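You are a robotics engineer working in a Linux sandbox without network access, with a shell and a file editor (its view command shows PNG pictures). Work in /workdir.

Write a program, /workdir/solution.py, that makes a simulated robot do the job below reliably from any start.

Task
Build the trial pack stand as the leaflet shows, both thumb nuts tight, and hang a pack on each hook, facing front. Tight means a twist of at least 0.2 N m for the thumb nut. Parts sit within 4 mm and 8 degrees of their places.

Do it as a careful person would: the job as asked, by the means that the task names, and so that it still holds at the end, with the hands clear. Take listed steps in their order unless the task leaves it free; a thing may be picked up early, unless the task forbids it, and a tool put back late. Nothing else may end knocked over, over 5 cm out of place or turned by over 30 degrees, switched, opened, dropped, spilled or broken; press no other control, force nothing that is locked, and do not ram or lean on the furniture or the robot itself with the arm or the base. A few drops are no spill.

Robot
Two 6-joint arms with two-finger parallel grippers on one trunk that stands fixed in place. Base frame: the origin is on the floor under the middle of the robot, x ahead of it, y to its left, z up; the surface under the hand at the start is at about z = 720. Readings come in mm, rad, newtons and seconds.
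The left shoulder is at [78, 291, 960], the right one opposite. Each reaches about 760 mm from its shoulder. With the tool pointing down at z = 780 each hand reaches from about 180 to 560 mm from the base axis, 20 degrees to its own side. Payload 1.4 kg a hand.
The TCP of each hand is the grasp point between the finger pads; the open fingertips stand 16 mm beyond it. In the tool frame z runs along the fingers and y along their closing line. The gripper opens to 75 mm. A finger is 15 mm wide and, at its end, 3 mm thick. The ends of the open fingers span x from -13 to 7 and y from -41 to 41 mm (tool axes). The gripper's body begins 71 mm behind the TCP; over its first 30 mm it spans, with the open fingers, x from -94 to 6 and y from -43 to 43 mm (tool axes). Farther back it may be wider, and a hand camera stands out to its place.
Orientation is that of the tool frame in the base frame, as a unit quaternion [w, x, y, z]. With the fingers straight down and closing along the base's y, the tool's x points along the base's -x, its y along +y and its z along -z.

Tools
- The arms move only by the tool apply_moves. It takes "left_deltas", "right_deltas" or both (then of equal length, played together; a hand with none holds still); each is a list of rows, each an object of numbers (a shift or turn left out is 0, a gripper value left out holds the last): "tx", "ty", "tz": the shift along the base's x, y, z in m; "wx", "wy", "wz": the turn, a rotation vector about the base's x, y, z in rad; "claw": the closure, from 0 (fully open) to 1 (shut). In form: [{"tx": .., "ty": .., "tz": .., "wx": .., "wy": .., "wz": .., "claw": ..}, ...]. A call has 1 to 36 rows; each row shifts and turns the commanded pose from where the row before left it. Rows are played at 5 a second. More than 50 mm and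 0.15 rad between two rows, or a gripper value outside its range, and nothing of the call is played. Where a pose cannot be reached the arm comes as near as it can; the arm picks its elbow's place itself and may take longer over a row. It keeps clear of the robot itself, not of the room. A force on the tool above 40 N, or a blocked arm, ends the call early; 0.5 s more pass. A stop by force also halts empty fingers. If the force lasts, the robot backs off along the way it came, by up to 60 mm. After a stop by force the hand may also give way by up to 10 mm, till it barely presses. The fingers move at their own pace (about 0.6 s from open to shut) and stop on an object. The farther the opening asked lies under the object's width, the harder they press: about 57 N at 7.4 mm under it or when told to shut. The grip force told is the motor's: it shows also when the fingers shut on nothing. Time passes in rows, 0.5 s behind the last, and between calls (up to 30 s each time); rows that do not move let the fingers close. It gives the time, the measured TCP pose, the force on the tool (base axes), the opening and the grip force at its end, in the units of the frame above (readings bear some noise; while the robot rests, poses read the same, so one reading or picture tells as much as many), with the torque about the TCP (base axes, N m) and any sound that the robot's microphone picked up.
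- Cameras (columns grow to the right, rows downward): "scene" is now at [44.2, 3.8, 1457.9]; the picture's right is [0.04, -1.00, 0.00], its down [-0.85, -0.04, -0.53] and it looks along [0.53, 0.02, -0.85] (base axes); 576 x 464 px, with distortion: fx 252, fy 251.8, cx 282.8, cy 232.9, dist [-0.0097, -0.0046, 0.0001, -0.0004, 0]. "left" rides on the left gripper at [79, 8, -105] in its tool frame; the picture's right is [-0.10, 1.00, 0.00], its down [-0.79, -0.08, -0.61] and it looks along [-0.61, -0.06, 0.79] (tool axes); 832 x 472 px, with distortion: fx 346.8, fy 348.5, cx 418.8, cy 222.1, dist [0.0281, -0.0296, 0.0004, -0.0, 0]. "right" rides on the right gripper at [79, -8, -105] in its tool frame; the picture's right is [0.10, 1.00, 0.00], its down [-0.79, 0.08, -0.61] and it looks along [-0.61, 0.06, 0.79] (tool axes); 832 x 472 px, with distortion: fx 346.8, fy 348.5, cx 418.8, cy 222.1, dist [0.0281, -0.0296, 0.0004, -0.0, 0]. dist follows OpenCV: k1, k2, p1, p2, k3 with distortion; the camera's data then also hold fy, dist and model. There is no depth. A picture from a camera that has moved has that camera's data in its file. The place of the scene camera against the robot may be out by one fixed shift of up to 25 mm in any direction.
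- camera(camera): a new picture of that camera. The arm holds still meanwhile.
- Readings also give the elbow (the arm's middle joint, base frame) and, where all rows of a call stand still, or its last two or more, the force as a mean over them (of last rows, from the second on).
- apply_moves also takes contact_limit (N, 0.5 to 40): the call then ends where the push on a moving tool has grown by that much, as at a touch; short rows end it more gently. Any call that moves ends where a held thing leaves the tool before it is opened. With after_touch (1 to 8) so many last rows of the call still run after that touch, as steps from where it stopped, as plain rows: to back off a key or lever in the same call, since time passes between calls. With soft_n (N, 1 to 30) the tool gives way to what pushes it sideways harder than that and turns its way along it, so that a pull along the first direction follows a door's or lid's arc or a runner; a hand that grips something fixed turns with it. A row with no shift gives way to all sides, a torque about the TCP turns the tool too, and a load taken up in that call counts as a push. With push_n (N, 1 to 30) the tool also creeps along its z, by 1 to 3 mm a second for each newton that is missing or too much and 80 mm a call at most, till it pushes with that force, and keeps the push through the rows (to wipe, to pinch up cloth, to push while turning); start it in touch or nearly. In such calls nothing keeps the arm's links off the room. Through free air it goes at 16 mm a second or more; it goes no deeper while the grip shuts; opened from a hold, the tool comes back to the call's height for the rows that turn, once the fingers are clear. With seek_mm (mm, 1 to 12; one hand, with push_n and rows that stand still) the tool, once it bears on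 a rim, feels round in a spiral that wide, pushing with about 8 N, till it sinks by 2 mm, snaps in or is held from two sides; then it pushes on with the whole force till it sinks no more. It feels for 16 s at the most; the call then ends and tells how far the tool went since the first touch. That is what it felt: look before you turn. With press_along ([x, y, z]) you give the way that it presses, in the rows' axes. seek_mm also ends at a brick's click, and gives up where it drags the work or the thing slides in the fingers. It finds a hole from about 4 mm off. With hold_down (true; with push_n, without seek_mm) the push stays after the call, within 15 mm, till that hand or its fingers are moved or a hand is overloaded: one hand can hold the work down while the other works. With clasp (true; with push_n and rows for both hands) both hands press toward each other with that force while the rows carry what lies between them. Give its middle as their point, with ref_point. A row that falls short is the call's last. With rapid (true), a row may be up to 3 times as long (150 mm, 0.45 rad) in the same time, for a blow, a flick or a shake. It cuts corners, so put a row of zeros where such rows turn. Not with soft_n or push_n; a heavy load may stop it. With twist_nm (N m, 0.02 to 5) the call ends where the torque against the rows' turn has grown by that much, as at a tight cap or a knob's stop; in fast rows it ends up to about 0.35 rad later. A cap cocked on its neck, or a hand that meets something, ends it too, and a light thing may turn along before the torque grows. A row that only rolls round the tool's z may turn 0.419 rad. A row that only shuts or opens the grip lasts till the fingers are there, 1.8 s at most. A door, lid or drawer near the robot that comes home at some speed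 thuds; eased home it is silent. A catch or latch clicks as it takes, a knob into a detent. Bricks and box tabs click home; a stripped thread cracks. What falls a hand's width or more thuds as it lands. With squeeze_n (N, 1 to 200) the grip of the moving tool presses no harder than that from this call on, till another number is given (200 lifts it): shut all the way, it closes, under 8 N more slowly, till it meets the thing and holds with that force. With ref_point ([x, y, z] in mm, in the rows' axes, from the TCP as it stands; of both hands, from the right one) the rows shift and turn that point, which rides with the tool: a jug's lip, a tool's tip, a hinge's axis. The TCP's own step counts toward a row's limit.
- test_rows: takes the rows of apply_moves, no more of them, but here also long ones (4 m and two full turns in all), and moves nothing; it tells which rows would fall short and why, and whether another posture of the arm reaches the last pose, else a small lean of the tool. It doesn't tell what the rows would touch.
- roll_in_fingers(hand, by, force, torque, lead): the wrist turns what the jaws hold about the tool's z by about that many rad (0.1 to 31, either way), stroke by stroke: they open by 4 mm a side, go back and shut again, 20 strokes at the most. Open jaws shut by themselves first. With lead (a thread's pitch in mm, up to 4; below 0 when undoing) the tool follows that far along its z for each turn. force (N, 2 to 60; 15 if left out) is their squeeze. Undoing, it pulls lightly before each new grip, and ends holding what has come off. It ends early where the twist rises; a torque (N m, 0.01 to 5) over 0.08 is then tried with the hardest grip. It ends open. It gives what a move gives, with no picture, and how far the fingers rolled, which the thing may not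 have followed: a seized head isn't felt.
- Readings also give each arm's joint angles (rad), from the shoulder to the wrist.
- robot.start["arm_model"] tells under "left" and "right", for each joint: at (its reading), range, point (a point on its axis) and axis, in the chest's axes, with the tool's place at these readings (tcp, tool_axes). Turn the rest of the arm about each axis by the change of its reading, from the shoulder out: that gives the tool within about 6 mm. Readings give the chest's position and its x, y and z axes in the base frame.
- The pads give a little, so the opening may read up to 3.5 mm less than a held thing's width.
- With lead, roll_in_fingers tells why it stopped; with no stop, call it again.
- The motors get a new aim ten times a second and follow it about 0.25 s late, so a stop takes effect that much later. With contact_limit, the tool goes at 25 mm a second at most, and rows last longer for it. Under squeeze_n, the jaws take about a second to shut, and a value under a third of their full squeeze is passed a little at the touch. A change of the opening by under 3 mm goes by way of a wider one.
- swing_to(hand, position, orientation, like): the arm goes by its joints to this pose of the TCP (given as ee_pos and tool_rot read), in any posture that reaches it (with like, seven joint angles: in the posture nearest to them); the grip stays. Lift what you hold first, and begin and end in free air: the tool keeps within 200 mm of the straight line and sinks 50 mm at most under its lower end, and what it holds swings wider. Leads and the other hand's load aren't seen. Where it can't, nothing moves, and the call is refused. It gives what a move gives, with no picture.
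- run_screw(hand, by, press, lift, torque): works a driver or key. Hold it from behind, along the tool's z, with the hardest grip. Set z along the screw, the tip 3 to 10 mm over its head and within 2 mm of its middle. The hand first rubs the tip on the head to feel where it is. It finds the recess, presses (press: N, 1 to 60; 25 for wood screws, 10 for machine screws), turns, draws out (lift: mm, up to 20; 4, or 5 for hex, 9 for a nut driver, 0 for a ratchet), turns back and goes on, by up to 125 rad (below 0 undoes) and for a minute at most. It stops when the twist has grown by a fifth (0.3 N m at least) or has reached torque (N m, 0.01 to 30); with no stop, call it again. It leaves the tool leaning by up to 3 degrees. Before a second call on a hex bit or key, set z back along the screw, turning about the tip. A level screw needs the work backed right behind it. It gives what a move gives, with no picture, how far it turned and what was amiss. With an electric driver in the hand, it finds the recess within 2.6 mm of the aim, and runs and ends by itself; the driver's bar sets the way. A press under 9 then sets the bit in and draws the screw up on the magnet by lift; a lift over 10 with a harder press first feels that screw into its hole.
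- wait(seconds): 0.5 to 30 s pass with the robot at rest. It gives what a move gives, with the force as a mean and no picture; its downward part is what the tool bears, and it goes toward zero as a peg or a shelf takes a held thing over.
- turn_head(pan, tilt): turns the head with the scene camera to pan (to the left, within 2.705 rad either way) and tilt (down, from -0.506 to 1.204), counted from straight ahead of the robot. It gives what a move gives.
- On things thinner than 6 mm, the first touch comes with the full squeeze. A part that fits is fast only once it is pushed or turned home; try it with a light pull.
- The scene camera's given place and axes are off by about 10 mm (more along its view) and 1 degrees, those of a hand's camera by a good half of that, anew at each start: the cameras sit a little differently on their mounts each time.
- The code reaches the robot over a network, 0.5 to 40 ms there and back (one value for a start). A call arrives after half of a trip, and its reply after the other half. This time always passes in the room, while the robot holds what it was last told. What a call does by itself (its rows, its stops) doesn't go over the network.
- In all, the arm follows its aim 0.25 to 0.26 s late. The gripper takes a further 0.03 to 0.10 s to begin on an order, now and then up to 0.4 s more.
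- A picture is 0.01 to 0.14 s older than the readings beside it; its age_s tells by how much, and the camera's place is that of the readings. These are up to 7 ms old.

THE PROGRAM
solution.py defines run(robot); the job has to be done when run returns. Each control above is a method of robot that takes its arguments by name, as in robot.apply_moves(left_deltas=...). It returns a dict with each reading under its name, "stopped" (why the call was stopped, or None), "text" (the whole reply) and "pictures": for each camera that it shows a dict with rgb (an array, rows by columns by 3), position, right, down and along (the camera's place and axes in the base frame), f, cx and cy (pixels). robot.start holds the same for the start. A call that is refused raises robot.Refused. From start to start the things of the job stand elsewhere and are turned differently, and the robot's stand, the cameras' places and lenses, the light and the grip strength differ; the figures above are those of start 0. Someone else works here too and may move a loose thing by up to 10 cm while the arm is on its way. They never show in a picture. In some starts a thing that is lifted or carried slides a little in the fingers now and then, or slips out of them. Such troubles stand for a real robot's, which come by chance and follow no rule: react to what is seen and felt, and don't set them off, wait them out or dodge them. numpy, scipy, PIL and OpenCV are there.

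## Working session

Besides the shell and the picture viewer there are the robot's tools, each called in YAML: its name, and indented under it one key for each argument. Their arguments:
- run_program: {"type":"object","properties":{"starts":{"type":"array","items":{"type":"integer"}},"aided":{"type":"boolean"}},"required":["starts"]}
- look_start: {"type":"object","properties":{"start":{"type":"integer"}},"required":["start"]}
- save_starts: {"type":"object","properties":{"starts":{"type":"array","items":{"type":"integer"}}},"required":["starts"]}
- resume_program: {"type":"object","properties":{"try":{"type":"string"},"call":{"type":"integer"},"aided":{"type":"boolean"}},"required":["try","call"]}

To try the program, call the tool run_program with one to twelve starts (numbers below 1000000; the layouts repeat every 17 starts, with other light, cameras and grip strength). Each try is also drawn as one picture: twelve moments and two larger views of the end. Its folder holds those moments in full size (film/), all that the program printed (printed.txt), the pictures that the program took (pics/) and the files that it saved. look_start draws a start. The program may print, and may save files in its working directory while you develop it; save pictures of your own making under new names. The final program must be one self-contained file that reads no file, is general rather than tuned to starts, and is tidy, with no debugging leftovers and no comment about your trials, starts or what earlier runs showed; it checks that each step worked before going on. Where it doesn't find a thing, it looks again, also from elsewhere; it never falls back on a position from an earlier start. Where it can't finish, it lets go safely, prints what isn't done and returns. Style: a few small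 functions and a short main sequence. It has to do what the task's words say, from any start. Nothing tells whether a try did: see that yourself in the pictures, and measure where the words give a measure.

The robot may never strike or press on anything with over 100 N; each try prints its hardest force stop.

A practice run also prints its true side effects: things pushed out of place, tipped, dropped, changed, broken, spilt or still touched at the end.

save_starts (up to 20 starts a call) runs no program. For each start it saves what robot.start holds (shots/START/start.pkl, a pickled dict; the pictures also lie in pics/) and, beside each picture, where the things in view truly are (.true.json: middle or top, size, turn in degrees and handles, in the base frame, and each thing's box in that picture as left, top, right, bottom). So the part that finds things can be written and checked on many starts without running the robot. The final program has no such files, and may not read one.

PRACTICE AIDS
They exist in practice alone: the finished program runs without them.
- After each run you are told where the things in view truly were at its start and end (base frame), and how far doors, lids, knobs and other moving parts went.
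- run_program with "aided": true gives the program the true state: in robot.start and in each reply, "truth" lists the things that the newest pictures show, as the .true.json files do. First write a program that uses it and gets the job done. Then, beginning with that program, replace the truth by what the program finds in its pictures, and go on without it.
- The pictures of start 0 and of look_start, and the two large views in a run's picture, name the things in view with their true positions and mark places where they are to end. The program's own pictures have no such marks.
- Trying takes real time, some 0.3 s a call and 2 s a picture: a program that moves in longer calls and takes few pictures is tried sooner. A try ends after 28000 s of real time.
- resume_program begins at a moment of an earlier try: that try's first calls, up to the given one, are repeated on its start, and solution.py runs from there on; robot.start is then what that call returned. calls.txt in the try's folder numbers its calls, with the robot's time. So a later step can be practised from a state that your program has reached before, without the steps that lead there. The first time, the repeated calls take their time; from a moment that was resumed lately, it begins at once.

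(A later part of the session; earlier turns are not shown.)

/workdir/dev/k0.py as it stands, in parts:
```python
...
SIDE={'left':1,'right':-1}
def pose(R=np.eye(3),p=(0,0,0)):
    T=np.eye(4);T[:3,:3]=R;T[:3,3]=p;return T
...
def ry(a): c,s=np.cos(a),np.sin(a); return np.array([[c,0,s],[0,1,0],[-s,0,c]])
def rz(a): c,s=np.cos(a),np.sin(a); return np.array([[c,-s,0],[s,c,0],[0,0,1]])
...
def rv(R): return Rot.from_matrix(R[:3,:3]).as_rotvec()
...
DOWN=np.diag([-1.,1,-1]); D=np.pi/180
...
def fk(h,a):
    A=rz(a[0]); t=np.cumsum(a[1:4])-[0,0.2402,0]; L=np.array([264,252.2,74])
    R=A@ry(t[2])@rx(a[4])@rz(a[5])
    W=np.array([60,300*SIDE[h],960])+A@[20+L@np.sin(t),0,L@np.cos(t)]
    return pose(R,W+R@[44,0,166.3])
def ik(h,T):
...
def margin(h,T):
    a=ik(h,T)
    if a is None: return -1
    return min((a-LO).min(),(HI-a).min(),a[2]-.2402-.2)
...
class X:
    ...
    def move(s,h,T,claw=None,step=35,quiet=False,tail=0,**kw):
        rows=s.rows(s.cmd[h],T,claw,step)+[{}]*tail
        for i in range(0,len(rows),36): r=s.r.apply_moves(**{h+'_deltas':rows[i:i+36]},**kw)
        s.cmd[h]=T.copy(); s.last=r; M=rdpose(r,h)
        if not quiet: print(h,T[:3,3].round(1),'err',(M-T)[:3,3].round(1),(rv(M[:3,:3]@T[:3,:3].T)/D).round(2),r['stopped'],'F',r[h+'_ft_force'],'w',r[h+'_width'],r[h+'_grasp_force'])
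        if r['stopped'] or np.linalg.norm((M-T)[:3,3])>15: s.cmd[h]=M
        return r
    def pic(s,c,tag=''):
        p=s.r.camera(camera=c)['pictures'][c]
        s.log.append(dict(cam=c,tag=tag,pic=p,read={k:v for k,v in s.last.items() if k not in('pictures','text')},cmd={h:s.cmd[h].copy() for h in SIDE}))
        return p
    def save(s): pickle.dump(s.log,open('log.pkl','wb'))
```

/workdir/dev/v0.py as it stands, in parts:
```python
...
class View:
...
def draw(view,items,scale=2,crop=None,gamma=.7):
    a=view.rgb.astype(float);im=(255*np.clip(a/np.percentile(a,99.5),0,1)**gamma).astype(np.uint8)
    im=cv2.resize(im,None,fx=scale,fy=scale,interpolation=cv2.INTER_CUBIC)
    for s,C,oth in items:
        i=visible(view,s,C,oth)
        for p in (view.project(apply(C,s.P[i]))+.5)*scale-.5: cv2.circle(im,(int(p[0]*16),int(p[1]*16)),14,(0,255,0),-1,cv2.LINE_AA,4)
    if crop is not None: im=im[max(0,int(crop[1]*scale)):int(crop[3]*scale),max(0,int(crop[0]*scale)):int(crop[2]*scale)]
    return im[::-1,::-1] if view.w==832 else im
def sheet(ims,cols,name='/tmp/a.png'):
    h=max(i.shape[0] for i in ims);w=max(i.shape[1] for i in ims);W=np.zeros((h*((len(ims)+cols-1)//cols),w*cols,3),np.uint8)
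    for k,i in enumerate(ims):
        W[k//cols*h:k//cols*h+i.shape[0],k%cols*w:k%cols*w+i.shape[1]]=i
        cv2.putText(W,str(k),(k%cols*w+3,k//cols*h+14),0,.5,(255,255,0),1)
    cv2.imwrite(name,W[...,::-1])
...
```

View /workdir/runs/006_start1/film.png

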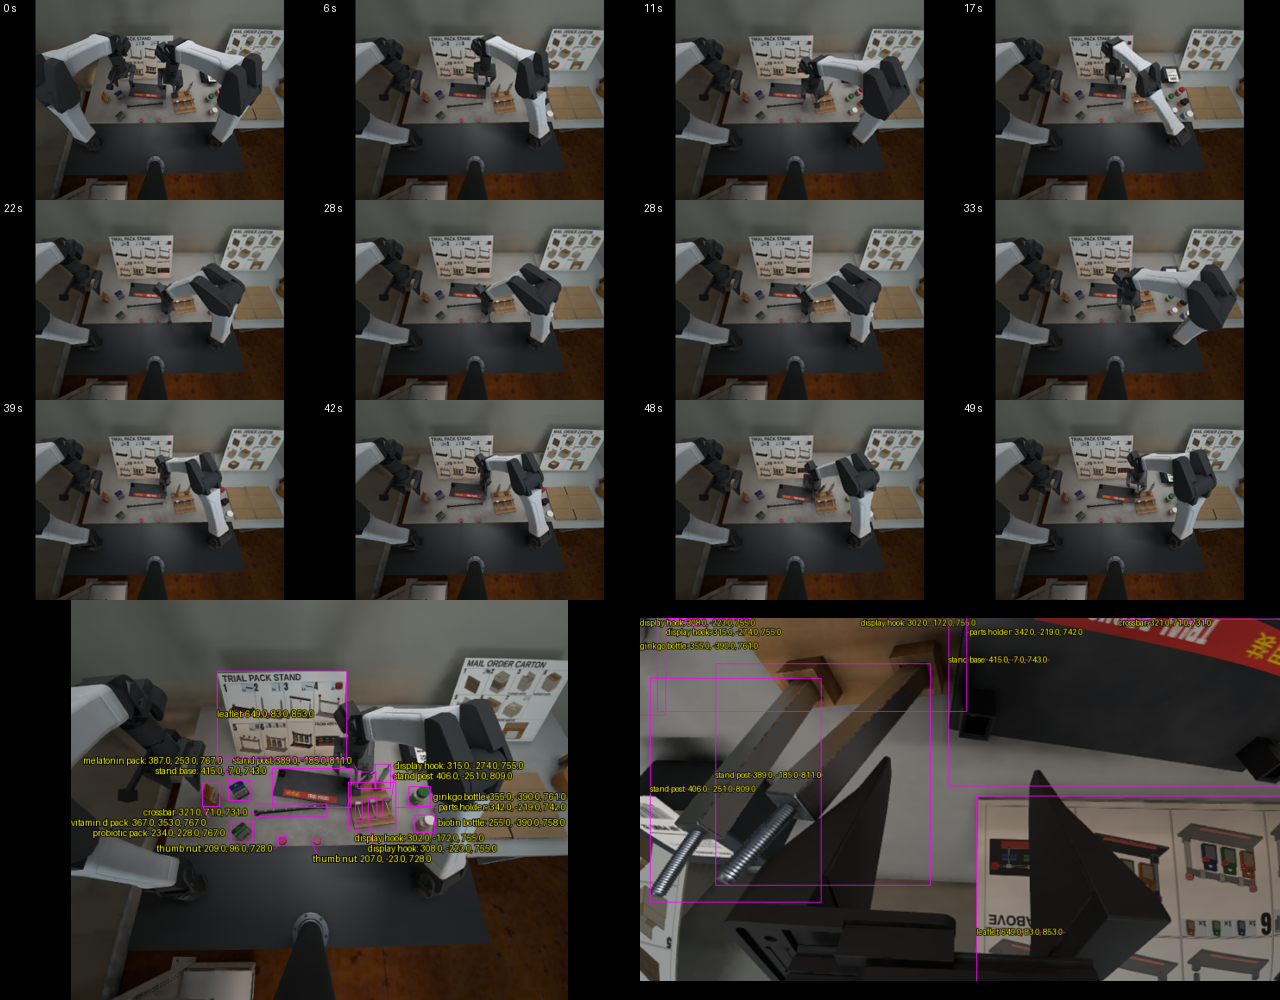

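```bash
cd /workdir; cat > /tmp/e.py <<'E'
def run(robot):
    x=X(robot);h='right';out=[]
    x.move('left',pose(DOWN,[300,330,960]),quiet=True);x.move(h,pose(DOWN,[300,-100,960]),quiet=True)
    def probe(Ts):
        rows=[];A=x.cmd[h]
        for B in Ts:
            d=(B-A)[:3,3]/1e3;w=rv(B[:3,:3]@A[:3,:3].T);rows.append(dict(zip(('tx','ty','tz','wx','wy','wz'),map(float,np.r_[d,w]))));A=B
        return robot.test_rows(right_deltas=rows)
    f=open('probe.txt','w')
    for px,py,yaw,tilt in[(240,-75,0,0),(250,-75,0,0),(260,-75,0,0),(220,-75,0,0),(200,-75,0,0),(200,-75,90,0),(200,-75,-60,0),(180,-75,90,0),(220,-75,0,-30),(240,-300,0,0),(300,-75,0,30),(330,-75,0,45),(280,-75,0,20),(400,-200,0,55),(160,-75,90,0),(240,0,0,0)]:
        R=rz(yaw*D)@ry(-tilt*D)@DOWN;Ts=[pose(R,[px,py,z]) for z in range(900,715,-6)]
        r=probe(Ts);print(px,py,yaw,tilt,[round(margin(h,T),2) for T in Ts[::10]],r['text'],file=f)
    print({k:v for k,v in r.items()})
    x.pic('scene')
    for yaw,p in((90,[230,-75,930]),(115,[260,-150,950])):
        x.move(h,pose(rz(yaw*D)@ry(20*D)@DOWN,p),quiet=True);x.pic(h);x.pic('scene')
    x.save()
E
cat dev/k0.py /tmp/e.py > solution.py
python - <<'E'
import pickle,sys
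sys.path.insert(0,'dev')
from v0 import *
L=pickle.load(open('runs/005_start13/log.pkl','rb'))
sheet([draw(View(l['pic']),[],1,gamma=.55) for l in L[45:49]],2)
E
```

```text
(no output)
```

run_program:
  starts: [1]
  aided: true

```text
start 1: the program ran to its end; ended at 8 s after 25 calls; force stops 0; side effects: none; picture: runs/007_start1/film.png
truly, at the start (base frame, mm): stand base middle [441.0, 55.0, 739.0], turned -96.0 degrees; stand post middle [397.0, -159.0, 809.0], turned -81.0 degrees; stand post middle [409.0, -238.0, 809.0], turned -81.0 degrees; crossbar middle [321.0, 71.0, 731.0], turned -85.0 degrees; display hook middle [302.0, -161.0, 755.0], turned -81.0 degrees; vitamin d pack middle [367.0, 353.0, 767.0], turned -5.0 degrees; display hook middle [310.0, -213.0, 755.0], turned -81.0 degrees; probiotic pack middle [234.0, 228.0, 767.0], turned 134.0 degrees; display hook middle [318.0, -264.0, 755.0], turned -81.0 degrees; melatonin pack middle [387.0, 253.0, 767.0], turned -55.0 degrees; thumb nut middle [209.0, 96.0, 728.0], turned 34.0 degrees; thumb nut middle [207.0, -23.0, 728.0], turned -116.0 degrees; parts holder middle [344.0, -208.0, 742.0], turned -81.0 degrees; leaflet middle [649.0, 83.0, 853.0], turned -89.0 degrees; ginkgo bottle middle [355.0, -390.0, 761.0], turned -90.0 degrees; biotin bottle middle [255.0, -390.0, 758.0], turned -105.0 degrees
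truly, at the end (base frame, mm): stand base middle [441.0, 55.0, 739.0], turned -96.0 degrees; stand post middle [397.0, -159.0, 809.0], turned -81.0 degrees; stand post middle [409.0, -238.0, 809.0], turned -81.0 degrees; crossbar middle [321.0, 71.0, 731.0], turned -85.0 degrees; display hook middle [302.0, -161.0, 755.0], turned -81.0 degrees; vitamin d pack middle [367.0, 353.0, 767.0], turned -5.0 degrees; display hook middle [310.0, -213.0, 755.0], turned -81.0 degrees; probiotic pack middle [234.0, 228.0, 767.0], turned 134.0 degrees; display hook middle [318.0, -264.0, 755.0], turned -81.0 degrees; melatonin pack middle [387.0, 253.0, 767.0], turned -55.0 degrees; thumb nut middle [209.0, 96.0, 728.0], turned 34.0 degrees; thumb nut middle [207.0, -23.0, 728.0], turned -116.0 degrees; parts holder middle [344.0, -208.0, 742.0], turned -81.0 degrees; biotin bottle middle [255.0, -390.0, 758.0], turned -105.0 degrees; ginkgo bottle middle [355.0, -390.0, 761.0], turned -90.0 degrees; magnesium bottle middle [225.0, -475.0, 764.0], turned -80.0 degrees
ow 26: the arm would meet the robot's body; short by 4.0 mm and 0.0 rad; no clear posture reaches the last pose from here; it does with the tool turned by [0.0, 0.262, 0.0] rad about the base axes)", 'truth': [{'name': 'stand base', 'centre': [441.0, 55.0, 739.0], 'size': [280.0, 120.0, 38.0], 'yaw': -96.0, 'tilt': 0, 'foot_top_z': [720.0, 758.0]}, {'name': 'stand post', 'centre': [397.0, -159.0, 809.0], 'size': [14.0, 14.0, 158.0], 'yaw': -81.0, 'tilt': 0, 'foot_top_z': [730.0, 888.0]}, {'name': 'stand post', 'centre': [409.0, -238.0, 809.0], 'size': [14.0, 14.0, 158.0], 'yaw': -81.0, 'tilt': 0, 'foot_top_z': [730.0, 888.0]}, {'name': 'crossbar', 'centre': [321.0, 71.0, 731.0], 'size': [262.0, 18.0, 23.0], 'yaw':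 -85.0, 'tilt': 0, 'foot_top_z': [720.0, 743.0]}, {'name': 'display hook', 'centre': [302.0, -161.0, 755.0], 'size': [20.0, 70.0, 25.0], 'yaw': -81.0, 'tilt': 1, 'foot_top_z': [742.0, 768.0]}, {'name': 'vitamin d pack', 'centre': [367.0, 353.0, 767.0], 'size': [48.0, 20.0, 94.0], 'yaw': -5.0, 'tilt': 0, 'foot_top_z': [720.0, 814.0]}, {'name': 'display hook', 'centre': [310.0, -213.0, 755.0], 'size': [20.0, 70.0, 25.0], 'yaw': -81.0, 'tilt': 1, 'foot_top_z': [742.0, 768.0]}, {'name': 'probiotic pack', 'centre': [234.0, 228.0, 767.0], 'size': [48.0, 20.0, 94.0], 'yaw': 134.0, 'tilt': 0, 'foot_top_z': [720.0, 814.0]}, {'name': 'display hook', 'centre': [318.0, -264.0, 755.0], 'size': [20.0, 70.0, 25.0], 'yaw': -81.0, 'tilt': 1, 'foot_top_z': [742.0, 768.0]}, {'name': 'melatonin pack', 'centre': [387.0, 253.0, 767.0], 'size': [48.0, 20.0, 94.0], 'yaw': -55.0, 'tilt': 0, 'foot_top_z': [720.0, 814.0]}, {'name': 'thumb nut', 'centre': [209.0, 96.0, 728.0], 'size': [27.0, 27.0, 16.0], 'yaw': 34.0, 'tilt': 0, 'foot_top_z': [720.0, 736.0]}, {'name': 'thumb nut', 'centre': [207.0, -23.0, 728.0], 'size': [27.0, 27.0, 16.0], 'yaw': -116.0, 'tilt': 0, 'foot_top_z': [720.0, 736.0]}, {'name': 'parts holder', 'centre': [344.0, -208.0, 742.0], 'size': [150.0, 170.0, 45.0], 'yaw': -81.0, 'tilt': 0, 'foot_top_z': [720.0, 765.0]}, {'name': 'ginkgo bottle', 'centre': [355.0, -390.0, 761.0], 'size': [45.0, 45.0, 82.0], 'yaw': -90.0, 'tilt': 0, 'foot_top_z': [720.0, 802.0]}, {'name': 'biotin bottle', 'centre': [255.0, -390.0, 758.0], 'size': [42.0, 42.0, 76.0], 'yaw': -105.0, 'tilt': 0, 'foot_top_z': [720.0, 796.0]}, {'name': 'leaflet', 'centre': [649.0, 83.0, 853.0], 'size': [420.0, 193.0, 265.0], 'yaw': -89.0, 'tilt': 0, 'foot_top_z': [720.0, 985.0]}], 'pictures': {}}
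```

View /tmp/a.png

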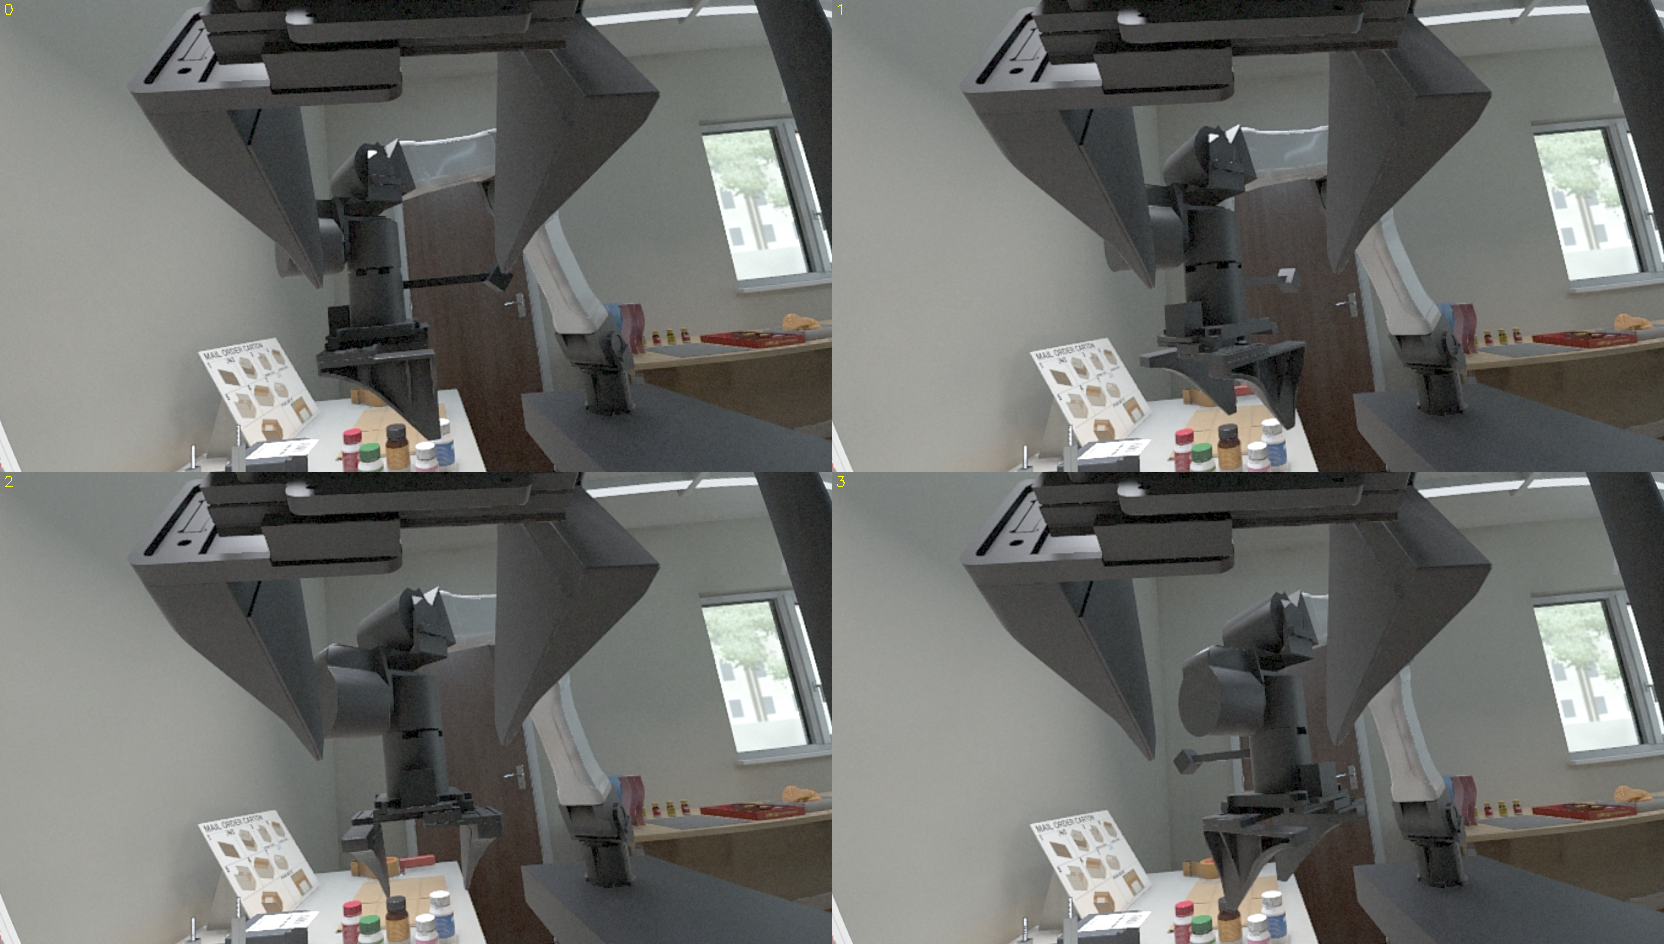

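```bash
cd /workdir; cut -c1-700 runs/007_start1/probe.txt
```

```text
240 -75 0 0 [np.float64(0.52), np.float64(0.75), np.float64(0.92), np.float64(0.9)] right hand would fall short: row 26, 27, 28, 29, 30, 31 (row 26: the arm would meet the robot's body; short by 4.0 mm and 0.0 rad; no clear posture reaches the last pose from here; it does with the tool turned by [0.0, 0.262, 0.0] rad about the base axes)
250 -75 0 0 [np.float64(0.51), np.float64(0.74), np.float64(0.96), np.float64(0.93)] right hand would fall short: row 26, 27, 28, 29, 30, 31 (row 26: the arm would meet the robot's body; short by 4.0 mm and 0.0 rad; no clear posture reaches the last pose from here; it does with the tool turned by [-0.192, 0.192, 0.0] rad about the base axes)
260 -75 0 0 [np.float64(0.5), np.float64(0.73), np.float64(0.95), np.float64(0.97)] right hand would fall short: row 28, 29, 30, 31 (row 28: the arm would meet the robot's body; short by 5.0 mm and 0.0 rad; no clear posture reaches the last pose from here; it does with the tool turned by [-0.192, 0.192, 0.0] rad about the base axes)
220 -75 0 0 [np.float64(0.53), np.float64(0.77), np.float64(0.86), np.float64(0.83)] right hand would fall short: row 26, 27, 28, 29, 30, 31 (row 26: the arm would meet the robot's body; short by 4.0 mm and 0.0 rad; no clear posture reaches the last pose from here; it does with the tool turned by [-0.367, 0.367, 0.0] rad about the base axes)
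200 -75 0 0 [np.float64(0.53), np.float64(0.78), np.float64(0.8), np.float64(0.77)] right hand would fall short: row 26, 27, 28, 29, 30, 31 (row 26: the arm would meet the robot's body; short by 4.0 mm and 0.0 rad; no clear posture reaches the last pose from here; it does with the tool turned by [0.0, 0.524, 0.0] rad about the base axes)
200 -75 90 0 [np.float64(0.53), np.float64(0.77), np.float64(0.86), np.float64(0.83)] right hand would fall short: row 6, 7, 8, 9, 10, 11, 12, 13, 14, 15, 16, 17, 18, 19, 20, 21, 22, 23, 24, 25, 26, 27, 28, 29, 30, 31 (row 6: the arm would meet the robot's body; short by 6.0 mm and 0.0 rad; no clear posture reaches the last pose from here; it does with the tool turned by [-0.524, 0.0, 0.0] rad about the base axes)
200 -75 -60 0 [np.float64(0.16), np.float64(0.16), np.float64(0.16), np.float64(0.16)] right hand would fall short: row 6, 7, 8, 9, 10, 11, 12, 13, 14, 15, 16, 17, 18, 19, 20, 21, 22, 23, 24, 25, 26, 27, 28, 29, 30, 31 (row 6: the arm would meet the robot's body; short by 6.0 mm and 0.0 rad; no clear posture reaches the last pose from here; it does with the tool turned by [-0.262, 0.454, 0.0] rad about the base axes)
180 -75 90 0 [np.float64(0.53), np.float64(0.78), np.float64(0.82), np.float64(0.79)] right hand would fall short: row 6, 7, 8, 9, 10, 11, 12, 13, 14, 15, 16, 17, 18, 19, 20, 21, 22, 23, 24, 25, 26, 27, 28, 29, 30, 31 (row 6: the arm would meet the robot's body; short by 6.0 mm and 0.0 rad; no clear posture reaches the last pose from here)
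220 -75 0 -30 [np.float64(0.17), np.float64(0.37), np.float64(0.55), np.float64(0.7)] every row is in reach
240 -300 0 0 [np.float64(0.53), np.float64(0.62), np.float64(0.52), np.float64(0.48)] right hand would fall short: row 26, 27, 28, 29, 30, 31 (row 26: the arm would meet the robot's body; short by 4.0 mm and 0.0 rad; no clear posture reaches the last pose from here; it does with the tool turned by [0.0, 0.262, 0.0] rad about the base axes)
300 -75 0 30 [np.float64(0.92), np.float64(0.8), np.float64(0.71), np.float64(0.69)] right hand would fall short: row 17, 18, 19, 20, 21, 22, 23, 24, 25, 26, 27, 28, 29, 30, 31 (row 17: the arm would meet the robot's body; short by 6.0 mm and 0.0 rad; no clear posture reaches the last pose from here; it does with the tool turned by [-0.157, 0.192, -0.087] rad about the base axes)
330 -75 0 45 [np.float64(0.8), np.float64(0.67), np.float64(0.6), np.float64(0.6)] every row is in reach
280 -75 0 20 [np.float64(0.76), np.float64(0.88), np.float64(0.79), np.float64(0.75)] right hand would fall short: row 20, 21, 22, 23, 24, 25, 26, 27, 28, 29, 30, 31 (row 20: the arm would meet the robot's body; short by 5.0 mm and 0.0 rad; no clear posture reaches the last pose from here; it does with the tool turned by [0.0, 0.262, 0.0] rad about the base axes)
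400 -200 0 55 [np.float64(0.49), np.float64(0.38), np.float64(0.34), np.float64(0.32)] every row is in reach
160 -75 90 0 [np.float64(0.54), np.float64(0.78), np.float64(0.79), np.float64(0.75)] right hand would fall short: row 6, 7, 8, 9, 10, 11, 12, 13, 14, 15, 16, 17, 18, 19, 20, 21, 22, 23, 24, 25, 26, 27, 28, 29, 30, 31 (row 6: the arm would meet the robot's body; short by 6.0 mm and 0.0 rad; no clear posture reaches the last pose from here)
240 0 0 0 [np.float64(0.44), np.float64(0.66), np.float64(0.86), np.float64(1.04)] right hand would fall short: row 26, 27, 28, 29, 30, 31 (row 26: the arm would meet the robot's body; short by 4.0 mm and 0.0 rad; no clear posture reaches the last pose from here; it does with the tool turned by [0.0, 0.262, 0.0] rad about the base axes)
```

```bash
cd /workdir; cat > /tmp/e.py <<'E'
def polar(h,az,r,z,pitch):
    R=rz(SIDE[h]*az*D);return pose(R@ry(-pitch*D)@DOWN,np.array([60,300*SIDE[h],z])+R@[r,0,0])
def jmove(x,h,U):
    V=x.cmd[h];a0,a1=ik(h,V),ik(h,U);rows=[];P=V
    n=int(np.abs(a1-a0).max()/.09)+1
    for t in np.arange(1,n+1)/n:
        Q=fk(h,a0+(a1-a0)*t);rows+=x.rows(P,Q,step=49,turn=.149);P=Q
    for i in range(0,len(rows),36): x.last=x.r.apply_moves(**{h+'_deltas':rows[i:i+36]})
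    x.cmd[h]=U
def run(robot):
    import re
    x=X(robot);x.log.append(dict(tag='start',read=dict(robot.start)))
    for h in SIDE:
        P=x.cmd[h].copy();P[2,3]=max(P[2,3],965);x.move(h,P,quiet=True);jmove(x,h,polar(h,70,220,1000,5))
    x.last=robot.turn_head(pan=0,tilt=1.05);x.pic('scene','scene')
    for h in SIDE:
        for az,r,z,p in[(0,240,960,-12),(0,310,970,5),(0,380,980,22),(-35,440,980,22),(-40,370,970,5),(-48,310,960,-12)]:
            jmove(x,h,polar(h,az,r,z,p));x.pic(h,'sweep')
        if h=='right' and abs(robot.start['left_ee_pos'][0]-358.6)<1:
            out=[];rng=np.random.default_rng(1)
            for claw in(0,.6):
              x.move(h,pose(DOWN,[330,-200,930]),claw=claw,tail=4,quiet=True)
              for k in range(45):
                R=rz(rng.uniform(-90,110)*D)@ry(-rng.uniform(-30,45)*D)@DOWN;z=rng.uniform(735,800)
                Ts=[pose(R,[380,-200,900])]+[pose(R,[px,-200,z]) for px in range(380,170,-6)];rows=[];A=x.cmd[h]
                if min(margin(h,T) for T in Ts)<.05: continue
                for B in Ts:
                    rows.append(dict(zip(('tx','ty','tz','wx','wy','wz'),map(float,np.r_[(B-A)[:3,3]/1e3,rv(B[:3,:3]@A[:3,:3].T)]))));A=B
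                t=robot.test_rows(right_deltas=rows)['text'];m=re.search(r'\(row (\d+): ([^;]*); short by ([\d.]+)',t)
                out.append((x.last[h+'_width'],Ts,m and (int(m[1]),m[2],float(m[3]))))
            pickle.dump(out,open('probe.pkl','wb'))
        jmove(x,h,polar(h,70,220,1000,5))
    x.save()
E
cat dev/k0.py /tmp/e.py > solution.py; python - <<'E'
exec(open('solution.py').read())
for az,r,z,p in[(70,220,1000,5),(0,240,960,-12),(0,310,970,5),(0,380,980,22),(-35,440,980,22),(-40,370,970,5),(-48,310,960,-12)]: print(margin('left',polar('left',az,r,z,p)))
E
```

```text
0.20926748253043836
0.11642008445784757
0.3063525803628604
0.5809715051275091
0.4931001420582586
0.21712173717255379
0.008468359517999735
```

```bash
cd /workdir; sed -i 's/(-48,310,960,-12)/(-48,300,950,-9)/' solution.py
```

```text
(no output)
```

run_program:
  starts: [1,0,2,3,4,5,6,7,8]
  aided: true

```text
start 1: the program ran to its end; ended at 49 s after 102 calls; force stops 0; side effects: none; picture: runs/008_start1/film.png
truly, at the start (base frame, mm): stand base middle [441.0, 55.0, 739.0], turned -96.0 degrees; stand post middle [397.0, -159.0, 809.0], turned -81.0 degrees; stand post middle [409.0, -238.0, 809.0], turned -81.0 degrees; crossbar middle [321.0, 71.0, 731.0], turned -85.0 degrees; display hook middle [302.0, -161.0, 755.0], turned -81.0 degrees; vitamin d pack middle [367.0, 353.0, 767.0], turned -5.0 degrees; display hook middle [310.0, -213.0, 755.0], turned -81.0 degrees; probiotic pack middle [234.0, 228.0, 767.0], turned 134.0 degrees; display hook middle [318.0, -264.0, 755.0], turned -81.0 degrees; melatonin pack middle [387.0, 253.0, 767.0], turned -55.0 degrees; thumb nut middle [209.0, 96.0, 728.0], turned 34.0 degrees; thumb nut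 middle [207.0, -23.0, 728.0], turned -116.0 degrees; parts holder middle [344.0, -208.0, 742.0], turned -81.0 degrees; leaflet middle [649.0, 83.0, 853.0], turned -89.0 degrees; ginkgo bottle middle [355.0, -390.0, 761.0], turned -90.0 degrees; biotin bottle middle [255.0, -390.0, 758.0], turned -105.0 degrees
truly, at the end (base frame, mm): stand base middle [441.0, 55.0, 739.0], turned -96.0 degrees; stand post middle [397.0, -159.0, 809.0], turned -81.0 degrees; stand post middle [409.0, -238.0, 809.0], turned -81.0 degrees; crossbar middle [321.0, 71.0, 731.0], turned -85.0 degrees; display hook middle [302.0, -161.0, 755.0], turned -81.0 degrees; vitamin d pack middle [367.0, 353.0, 767.0], turned -5.0 degrees; display hook middle [310.0, -213.0, 755.0], turned -81.0 degrees; probiotic pack middle [234.0, 228.0, 767.0], turned 134.0 degrees; display hook middle [318.0, -264.0, 755.0], turned -81.0 degrees; melatonin pack middle [387.0, 253.0, 767.0], turned -55.0 degrees; thumb nut middle [209.0, 96.0, 728.0], turned 34.0 degrees; thumb nut middle [207.0, -23.0, 728.0], turned -116.0 degrees; magnesium bottle middle [225.0, -475.0, 764.0], turned -80.0 degrees; biotin bottle middle [255.0, -390.0, 758.0], turned -105.0 degrees; turmeric bottle middle [315.0, -475.0, 763.0], turned -65.0 degrees; brown carton left bottom flap middle [245.0, -630.0, 728.0], turned to 0.0 degrees (shut 90.0, open 0.0)
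truly, parts that move: brown carton left bottom flap turns from 90 (shut) to 0 (open) degrees: 0 at the start, 0 to 0 on the way, 0 at the end

start 0: the program ran to its end; ended at 42 s after 32 calls; force stops 0; side effects: none; picture: runs/008_start0/film.png
truly, at the start (base frame, mm): stand base middle [556.0, -2.0, 739.0], turned -173.0 degrees; stand post middle [608.0, -176.0, 809.0], turned -99.0 degrees; stand post middle [596.0, -255.0, 809.0], turned -99.0 degrees; crossbar middle [380.0, 14.0, 731.0], turned -91.0 degrees; display hook middle [517.0, -150.0, 755.0], turned -99.0 degrees; vitamin d pack middle [457.0, 259.0, 767.0], turned -58.0 degrees; display hook middle [509.0, -201.0, 755.0], turned -99.0 degrees; probiotic pack middle [316.0, 219.0, 767.0], turned -108.0 degrees; display hook middle [501.0, -253.0, 755.0], turned -99.0 degrees; melatonin pack middle [492.0, 124.0, 767.0], turned -78.0 degrees; thumb nut middle [334.0, 67.0, 728.0], turned 5.0 degrees; thumb nut middle [358.0, -200.0, 728.0], turned 95.0 degrees; parts holder middle [542.0, -206.0, 742.0], turned -99.0 degrees; biotin bottle middle [355.0, -440.0, 758.0], turned -105.0 degrees; ginkgo bottle middle [455.0, -440.0, 761.0], turned -90.0 degrees; magnesium bottle middle [325.0, -525.0, 764.0], turned -80.0 degrees
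truly, at the end (base frame, mm): stand base middle [556.0, -2.0, 739.0], turned -173.0 degrees; stand post middle [608.0, -176.0, 809.0], turned -99.0 degrees; stand post middle [596.0, -255.0, 809.0], turned -99.0 degrees; crossbar middle [380.0, 14.0, 731.0], turned -91.0 degrees; display hook middle [517.0, -150.0, 755.0], turned -99.0 degrees; vitamin d pack middle [457.0, 259.0, 767.0], turned -58.0 degrees; display hook middle [509.0, -201.0, 755.0], turned -99.0 degrees; probiotic pack middle [316.0, 219.0, 767.0], turned -108.0 degrees; display hook middle [501.0, -253.0, 755.0], turned -99.0 degrees; melatonin pack middle [492.0, 124.0, 767.0], turned -78.0 degrees; thumb nut middle [334.0, 67.0, 728.0], turned 5.0 degrees; thumb nut middle [358.0, -200.0, 728.0], turned 95.0 degrees; magnesium bottle middle [325.0, -525.0, 764.0], turned -80.0 degrees; biotin bottle middle [355.0, -440.0, 758.0], turned -105.0 degrees; turmeric bottle middle [415.0, -525.0, 763.0], turned -65.0 degrees; brown carton left bottom flap middle [345.0, -680.0, 728.0], turned to 0.0 degrees (shut 90.0, open 0.0)
truly, parts that move: brown carton left bottom flap turns from 90 (shut) to 0 (open) degrees: 0 at the start, 0 to 0 on the way, 0 at the end

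start 2: the program ran to its end; ended at 41 s after 32 calls; force stops 0; side effects: none; picture: runs/008_start2/film.png
truly, at the start (base frame, mm): stand base middle [598.0, 98.0, 739.0], turned -93.0 degrees; stand post middle [608.0, -122.0, 809.0], turned -75.0 degrees; stand post middle [629.0, -199.0, 809.0], turned -75.0 degrees; crossbar middle [412.0, 43.0, 731.0], turned -89.0 degrees; display hook middle [514.0, -135.0, 755.0], turned -75.0 degrees; vitamin d pack middle [614.0, 373.0, 767.0], turned -100.0 degrees; display hook middle [528.0, -185.0, 755.0], turned -75.0 degrees; probiotic pack middle [410.0, 213.0, 767.0], turned -5.0 degrees; display hook middle [542.0, -235.0, 755.0], turned -75.0 degrees; melatonin pack middle [477.0, 252.0, 767.0], turned 174.0 degrees; thumb nut middle [351.0, 219.0, 728.0], turned 6.0 degrees; thumb nut middle [351.0, 29.0, 728.0], turned 71.0 degrees; magnesium bottle middle [375.0, -425.0, 764.0], turned -80.0 degrees; biotin bottle middle [405.0, -340.0, 758.0], turned -105.0 degrees; turmeric bottle middle [465.0, -425.0, 763.0], turned -65.0 degrees; brown carton left bottom flap middle [395.0, -580.0, 728.0], turned to 0.0 degrees (shut 90.0, open 0.0)
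truly, at the end (base frame, mm): stand base middle [598.0, 98.0, 739.0], turned -93.0 degrees; stand post middle [608.0, -122.0, 809.0], turned -75.0 degrees; stand post middle [629.0, -199.0, 809.0], turned -75.0 degrees; crossbar middle [412.0, 43.0, 731.0], turned -89.0 degrees; display hook middle [514.0, -135.0, 755.0], turned -75.0 degrees; vitamin d pack middle [614.0, 373.0, 767.0], turned -100.0 degrees; display hook middle [528.0, -185.0, 755.0], turned -75.0 degrees; probiotic pack middle [410.0, 213.0, 767.0], turned -5.0 degrees; display hook middle [542.0, -235.0, 755.0], turned -75.0 degrees; melatonin pack middle [477.0, 252.0, 767.0], turned 174.0 degrees; thumb nut middle [351.0, 219.0, 728.0], turned 6.0 degrees; thumb nut middle [351.0, 29.0, 728.0], turned 71.0 degrees; magnesium bottle middle [375.0, -425.0, 764.0], turned -80.0 degrees; brown carton left bottom flap middle [395.0, -580.0, 728.0], turned to 0.0 degrees (shut 90.0, open 0.0); brown carton front bottom flap middle [391.0, -610.0, 722.0], turned to 0.0 degrees (shut 90.0, open 0.0); biotin bottle middle [405.0, -340.0, 758.0], turned -105.0 degrees
truly, parts that move: brown carton left bottom flap turns from 90 (shut) to 0 (open) degrees: 0 at the start, 0 to 0 on the way, 0 at the end; brown carton front bottom flap turns from 90 (shut) to 0 (open) degrees: 0 at the start, 0 to 0 on the way, 0 at the end

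start 3: the program ran to its end; ended at 42 s after 32 calls; force stops 0; side effects: none; picture: runs/008_start3/film.png
truly, at the start (base frame, mm): stand base middle [505.0, -27.0, 739.0], turned -64.0 degrees; stand post middle [494.0, -257.0, 809.0], turned -72.0 degrees; stand post middle [519.0, -334.0, 809.0], turned -72.0 degrees; crossbar middle [334.0, -37.0, 731.0], turned -91.0 degrees; display hook middle [402.0, -275.0, 755.0], turned -72.0 degrees; vitamin d pack middle [372.0, 294.0, 767.0], turned 41.0 degrees; display hook middle [418.0, -324.0, 755.0], turned -72.0 degrees; probiotic pack middle [363.0, 215.0, 767.0], turned 92.0 degrees; display hook middle [434.0, -374.0, 755.0], turned -72.0 degrees; melatonin pack middle [537.0, 168.0, 767.0], turned 164.0 degrees; thumb nut middle [290.0, 136.0, 728.0], turned 79.0 degrees; thumb nut middle [279.0, 46.0, 728.0], turned -37.0 degrees; parts holder middle [449.0, -314.0, 742.0], turned -72.0 degrees; ginkgo bottle middle [405.0, -490.0, 761.0], turned -90.0 degrees; biotin bottle middle [305.0, -490.0, 758.0], turned -105.0 degrees; leaflet middle [758.0, -102.0, 853.0], turned -89.0 degrees
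truly, at the end (base frame, mm): stand base middle [505.0, -27.0, 739.0], turned -64.0 degrees; stand post middle [494.0, -257.0, 809.0], turned -72.0 degrees; stand post middle [519.0, -334.0, 809.0], turned -72.0 degrees; crossbar middle [334.0, -37.0, 731.0], turned -91.0 degrees; display hook middle [402.0, -275.0, 755.0], turned -72.0 degrees; vitamin d pack middle [372.0, 294.0, 767.0], turned 41.0 degrees; display hook middle [418.0, -324.0, 755.0], turned -72.0 degrees; probiotic pack middle [363.0, 215.0, 767.0], turned 92.0 degrees; display hook middle [434.0, -374.0, 755.0], turned -72.0 degrees; melatonin pack middle [537.0, 168.0, 767.0], turned 164.0 degrees; thumb nut middle [290.0, 136.0, 728.0], turned 79.0 degrees; thumb nut middle [279.0, 46.0, 728.0], turned -37.0 degrees; magnesium bottle middle [275.0, -575.0, 764.0], turned -80.0 degrees; biotin bottle middle [305.0, -490.0, 758.0], turned -105.0 degrees; turmeric bottle middle [365.0, -575.0, 763.0], turned -65.0 degrees; ginkgo bottle middle [405.0, -490.0, 761.0], turned -90.0 degrees
truly, parts that move: brown carton left bottom flap turns from 90 (shut) to 0 (open) degrees: 0 at the start, 0 to 0 on the way, 0 at the end

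start 4: the program ran to its end; ended at 43 s after 32 calls; force stops 0; side effects: none; picture: runs/008_start4/film.png
truly, at the start (base frame, mm): stand base middle [554.0, 56.0, 739.0], turned -178.0 degrees; stand post middle [451.0, -173.0, 809.0], turned -113.0 degrees; stand post middle [420.0, -247.0, 809.0], turned -113.0 degrees; crossbar middle [373.0, 76.0, 731.0], turned -91.0 degrees; display hook middle [370.0, -125.0, 755.0], turned -113.0 degrees; vitamin d pack middle [487.0, 305.0, 767.0], turned -77.0 degrees; display hook middle [350.0, -173.0, 755.0], turned -113.0 degrees; probiotic pack middle [420.0, 317.0, 767.0], turned -78.0 degrees; display hook middle [329.0, -220.0, 755.0], turned -113.0 degrees; melatonin pack middle [431.0, 215.0, 767.0], turned -83.0 degrees; thumb nut middle [305.0, 89.0, 728.0], turned 104.0 degrees; thumb nut middle [303.0, 1.0, 728.0], turned 14.0 degrees; parts holder middle [380.0, -186.0, 742.0], turned -113.0 degrees; biotin bottle middle [355.0, -390.0, 758.0], turned -105.0 degrees; ginkgo bottle middle [455.0, -390.0, 761.0], turned -90.0 degrees; magnesium bottle middle [325.0, -475.0, 764.0], turned -80.0 degrees
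truly, at the end (base frame, mm): stand base middle [554.0, 56.0, 739.0], turned -178.0 degrees; stand post middle [451.0, -173.0, 809.0], turned -113.0 degrees; stand post middle [420.0, -247.0, 809.0], turned -113.0 degrees; crossbar middle [373.0, 76.0, 731.0], turned -91.0 degrees; display hook middle [370.0, -125.0, 755.0], turned -113.0 degrees; vitamin d pack middle [487.0, 305.0, 767.0], turned -77.0 degrees; display hook middle [350.0, -173.0, 755.0], turned -113.0 degrees; probiotic pack middle [420.0, 317.0, 767.0], turned -78.0 degrees; display hook middle [329.0, -220.0, 755.0], turned -113.0 degrees; melatonin pack middle [431.0, 215.0, 767.0], turned -83.0 degrees; thumb nut middle [305.0, 89.0, 728.0], turned 104.0 degrees; thumb nut middle [303.0, 1.0, 728.0], turned 14.0 degrees; magnesium bottle middle [325.0, -475.0, 764.0], turned -80.0 degrees; biotin bottle middle [355.0, -390.0, 758.0], turned -105.0 degrees; brown carton left bottom flap middle [345.0, -630.0, 728.0], turned to 0.0 degrees (shut 90.0, open 0.0); turmeric bottle middle [415.0, -475.0, 763.0], turned -65.0 degrees
truly, parts that move: brown carton left bottom flap turns from 90 (shut) to 0 (open) degrees: 0 at the start, 0 to 0 on the way, 0 at the end; brown carton front bottom flap turns from 90 (shut) to 0 (open) degrees: 0 at the start, 0 to 0 on the way, 0 at the end

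start 5: the program ran to its end; ended at 40 s after 32 calls; force stops 0; side effects: none; picture: runs/008_start5/film.png
truly, at the start (base frame, mm): stand base middle [627.0, -148.0, 739.0], turned 93.0 degrees; stand post middle [469.0, -222.0, 809.0], turned -91.0 degrees; stand post middle [468.0, -302.0, 809.0], turned -91.0 degrees; crossbar middle [483.0, -7.0, 731.0], turned -74.0 degrees; display hook middle [376.0, -208.0, 755.0], turned -91.0 degrees; vitamin d pack middle [390.0, 338.0, 767.0], turned -113.0 degrees; display hook middle [375.0, -260.0, 755.0], turned -91.0 degrees; probiotic pack middle [306.0, 224.0, 767.0], turned -175.0 degrees; display hook middle [374.0, -312.0, 755.0], turned -91.0 degrees; melatonin pack middle [521.0, 200.0, 767.0], turned 81.0 degrees; thumb nut middle [365.0, 102.0, 728.0], turned 1.0 degrees; thumb nut middle [367.0, -56.0, 728.0], turned -70.0 degrees; parts holder middle [408.0, -261.0, 742.0], turned -91.0 degrees; biotin bottle middle [355.0, -440.0, 758.0], turned -105.0 degrees; ginkgo bottle middle [455.0, -440.0, 761.0], turned -90.0 degrees; magnesium bottle middle [325.0, -525.0, 764.0], turned -80.0 degrees
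truly, at the end (base frame, mm): stand base middle [627.0, -148.0, 739.0], turned 93.0 degrees; stand post middle [469.0, -222.0, 809.0], turned -91.0 degrees; stand post middle [468.0, -302.0, 809.0], turned -91.0 degrees; crossbar middle [483.0, -7.0, 731.0], turned -74.0 degrees; display hook middle [376.0, -208.0, 755.0], turned -91.0 degrees; vitamin d pack middle [390.0, 338.0, 767.0], turned -113.0 degrees; display hook middle [375.0, -260.0, 755.0], turned -91.0 degrees; probiotic pack middle [306.0, 224.0, 767.0], turned -175.0 degrees; display hook middle [374.0, -312.0, 755.0], turned -91.0 degrees; melatonin pack middle [521.0, 200.0, 767.0], turned 81.0 degrees; thumb nut middle [365.0, 102.0, 728.0], turned 1.0 degrees; thumb nut middle [367.0, -56.0, 728.0], turned -70.0 degrees; magnesium bottle middle [325.0, -525.0, 764.0], turned -80.0 degrees; biotin bottle middle [355.0, -440.0, 758.0], turned -105.0 degrees; turmeric bottle middle [415.0, -525.0, 763.0], turned -65.0 degrees; brown carton left bottom flap middle [345.0, -680.0, 728.0], turned to 0.0 degrees (shut 90.0, open 0.0)
truly, parts that move: brown carton left bottom flap turns from 90 (shut) to 0 (open) degrees: 0 at the start, 0 to 0 on the way, 0 at the end

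start 6: the program ran to its end; ended at 42 s after 32 calls; force stops 0; side effects: none; picture: runs/008_start6/film.png
truly, at the start (base frame, mm): stand base middle [534.0, 56.0, 739.0], turned -77.0 degrees; stand post middle [599.0, -209.0, 809.0], turned -109.0 degrees; stand post middle [572.0, -285.0, 809.0], turned -109.0 degrees; crossbar middle [380.0, 13.0, 731.0], turned -86.0 degrees; display hook middle [515.0, -167.0, 755.0], turned -109.0 degrees; vitamin d pack middle [441.0, 312.0, 767.0], turned 89.0 degrees; display hook middle [498.0, -216.0, 755.0], turned -109.0 degrees; probiotic pack middle [365.0, 264.0, 767.0], turned -134.0 degrees; display hook middle [480.0, -265.0, 755.0], turned -109.0 degrees; melatonin pack middle [505.0, 302.0, 767.0], turned -111.0 degrees; thumb nut middle [308.0, 1.0, 728.0], turned 18.0 degrees; thumb nut middle [328.0, -137.0, 728.0], turned -96.0 degrees; magnesium bottle middle [325.0, -475.0, 764.0], turned -80.0 degrees; biotin bottle middle [355.0, -390.0, 758.0], turned -105.0 degrees; turmeric bottle middle [415.0, -475.0, 763.0], turned -65.0 degrees; ginkgo bottle middle [455.0, -390.0, 761.0], turned -90.0 degrees
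truly, at the end (base frame, mm): stand base middle [534.0, 56.0, 739.0], turned -77.0 degrees; stand post middle [599.0, -209.0, 809.0], turned -109.0 degrees; stand post middle [572.0, -285.0, 809.0], turned -109.0 degrees; crossbar middle [380.0, 13.0, 731.0], turned -86.0 degrees; display hook middle [515.0, -167.0, 755.0], turned -109.0 degrees; vitamin d pack middle [441.0, 312.0, 767.0], turned 89.0 degrees; display hook middle [498.0, -216.0, 755.0], turned -109.0 degrees; probiotic pack middle [365.0, 264.0, 767.0], turned -134.0 degrees; display hook middle [480.0, -265.0, 755.0], turned -109.0 degrees; melatonin pack middle [505.0, 302.0, 767.0], turned -111.0 degrees; thumb nut middle [308.0, 1.0, 728.0], turned 18.0 degrees; thumb nut middle [328.0, -137.0, 728.0], turned -96.0 degrees; magnesium bottle middle [325.0, -475.0, 764.0], turned -80.0 degrees; biotin bottle middle [355.0, -390.0, 758.0], turned -105.0 degrees; brown carton left bottom flap middle [345.0, -630.0, 728.0], turned to 0.0 degrees (shut 90.0, open 0.0); turmeric bottle middle [415.0, -475.0, 763.0], turned -65.0 degrees
truly, parts that move: brown carton left bottom flap turns from 90 (shut) to 0 (open) degrees: 0 at the start, 0 to 0 on the way, 0 at the end

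start 7: the program ran to its end; ended at 42 s after 32 calls; force stops 0; side effects: none; picture: runs/008_start7/film.png
truly, at the start (base frame, mm): stand base middle [420.0, 123.0, 739.0], turned 80.0 degrees; stand post middle [471.0, -107.0, 809.0], turned -66.0 degrees; stand post middle [504.0, -179.0, 809.0], turned -66.0 degrees; crossbar middle [274.0, 142.0, 731.0], turned -81.0 degrees; display hook middle [347.0, -83.0, 727.0], turned -141.0 degrees; vitamin d pack middle [391.0, 462.0, 767.0], turned -15.0 degrees; display hook middle [402.0, -182.0, 755.0], turned -66.0 degrees; probiotic pack middle [196.0, 243.0, 767.0], turned -45.0 degrees; display hook middle [424.0, -229.0, 755.0], turned -66.0 degrees; melatonin pack middle [426.0, 312.0, 767.0], turned -94.0 degrees; thumb nut middle [205.0, 139.0, 728.0], turned -4.0 degrees; thumb nut middle [249.0, -34.0, 728.0], turned -143.0 degrees; parts holder middle [433.0, -168.0, 742.0], turned -66.0 degrees; biotin bottle middle [255.0, -340.0, 758.0], turned -105.0 degrees; ginkgo bottle middle [355.0, -340.0, 761.0], turned -90.0 degrees; leaflet middle [658.0, 26.0, 853.0], turned -89.0 degrees
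truly, at the end (base frame, mm): stand base middle [420.0, 123.0, 739.0], turned 80.0 degrees; stand post middle [471.0, -107.0, 809.0], turned -66.0 degrees; stand post middle [504.0, -179.0, 809.0], turned -66.0 degrees; crossbar middle [274.0, 142.0, 731.0], turned -81.0 degrees; display hook middle [347.0, -83.0, 727.0], turned -141.0 degrees; vitamin d pack middle [391.0, 462.0, 767.0], turned -15.0 degrees; display hook middle [402.0, -182.0, 755.0], turned -66.0 degrees; probiotic pack middle [196.0, 243.0, 767.0], turned -45.0 degrees; display hook middle [424.0, -229.0, 755.0], turned -66.0 degrees; melatonin pack middle [426.0, 312.0, 767.0], turned -94.0 degrees; thumb nut middle [205.0, 139.0, 728.0], turned -4.0 degrees; thumb nut middle [249.0, -34.0, 728.0], turned -143.0 degrees; magnesium bottle middle [225.0, -425.0, 764.0], turned -80.0 degrees; brown carton left bottom flap middle [245.0, -580.0, 728.0], turned to 0.0 degrees (shut 90.0, open 0.0); turmeric bottle middle [315.0, -425.0, 763.0], turned -65.0 degrees; brown carton front bottom flap middle [241.0, -610.0, 722.0], turned to 0.0 degrees (shut 90.0, open 0.0)
truly, parts that move: brown carton left bottom flap turns from 90 (shut) to 0 (open) degrees: 0 at the start, 0 to 0 on the way, 0 at the end; brown carton front bottom flap turns from 90 (shut) to 0 (open) degrees: 0 at the start, 0 to 0 on the way, 0 at the end

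start 8: the program ran to its end; ended at 42 s after 32 calls; force stops 0; side effects: none; picture: runs/008_start8/film.png
truly, at the start (base frame, mm): stand base middle [457.0, 142.0, 739.0], turned -76.0 degrees; stand post middle [393.0, -140.0, 809.0], turned -110.0 degrees; stand post middle [366.0, -215.0, 809.0], turned -110.0 degrees; crossbar middle [326.0, 101.0, 731.0], turned -90.0 degrees; display hook middle [309.0, -97.0, 755.0], turned -110.0 degrees; vitamin d pack middle [361.0, 362.0, 767.0], turned -82.0 degrees; display hook middle [291.0, -146.0, 755.0], turned -110.0 degrees; probiotic pack middle [239.0, 233.0, 767.0], turned -90.0 degrees; display hook middle [274.0, -195.0, 755.0], turned -110.0 degrees; melatonin pack middle [475.0, 379.0, 767.0], turned -116.0 degrees; thumb nut middle [249.0, 302.0, 728.0], turned 77.0 degrees; thumb nut middle [232.0, 120.0, 728.0], turned -70.0 degrees; parts holder middle [323.0, -157.0, 742.0], turned -110.0 degrees; biotin bottle middle [305.0, -340.0, 758.0], turned -105.0 degrees; ginkgo bottle middle [405.0, -340.0, 761.0], turned -90.0 degrees; turmeric bottle middle [365.0, -425.0, 763.0], turned -65.0 degrees
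truly, at the end (base frame, mm): stand base middle [457.0, 142.0, 739.0], turned -76.0 degrees; stand post middle [393.0, -140.0, 809.0], turned -110.0 degrees; stand post middle [366.0, -215.0, 809.0], turned -110.0 degrees; crossbar middle [326.0, 101.0, 731.0], turned -90.0 degrees; display hook middle [309.0, -97.0, 755.0], turned -110.0 degrees; vitamin d pack middle [361.0, 362.0, 767.0], turned -82.0 degrees; display hook middle [291.0, -146.0, 755.0], turned -110.0 degrees; probiotic pack middle [239.0, 233.0, 767.0], turned -90.0 degrees; display hook middle [274.0, -195.0, 755.0], turned -110.0 degrees; melatonin pack middle [475.0, 379.0, 767.0], turned -116.0 degrees; thumb nut middle [249.0, 302.0, 728.0], turned 77.0 degrees; thumb nut middle [232.0, 120.0, 728.0], turned -70.0 degrees; magnesium bottle middle [275.0, -425.0, 764.0], turned -80.0 degrees; brown carton left bottom flap middle [295.0, -580.0, 728.0], turned to 0.0 degrees (shut 90.0, open 0.0); brown carton front bottom flap middle [291.0, -610.0, 722.0], turned to 0.0 degrees (shut 90.0, open 0.0); biotin bottle middle [305.0, -340.0, 758.0], turned -105.0 degrees
truly, parts that move: brown carton left bottom flap turns from 90 (shut) to 0 (open) degrees: 0 at the start, 0 to 0 on the way, 0 at the end; brown carton front bottom flap turns from 90 (shut) to 0 (open) degrees: 0 at the start, 0 to 0 on the way, 0 at the end
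```

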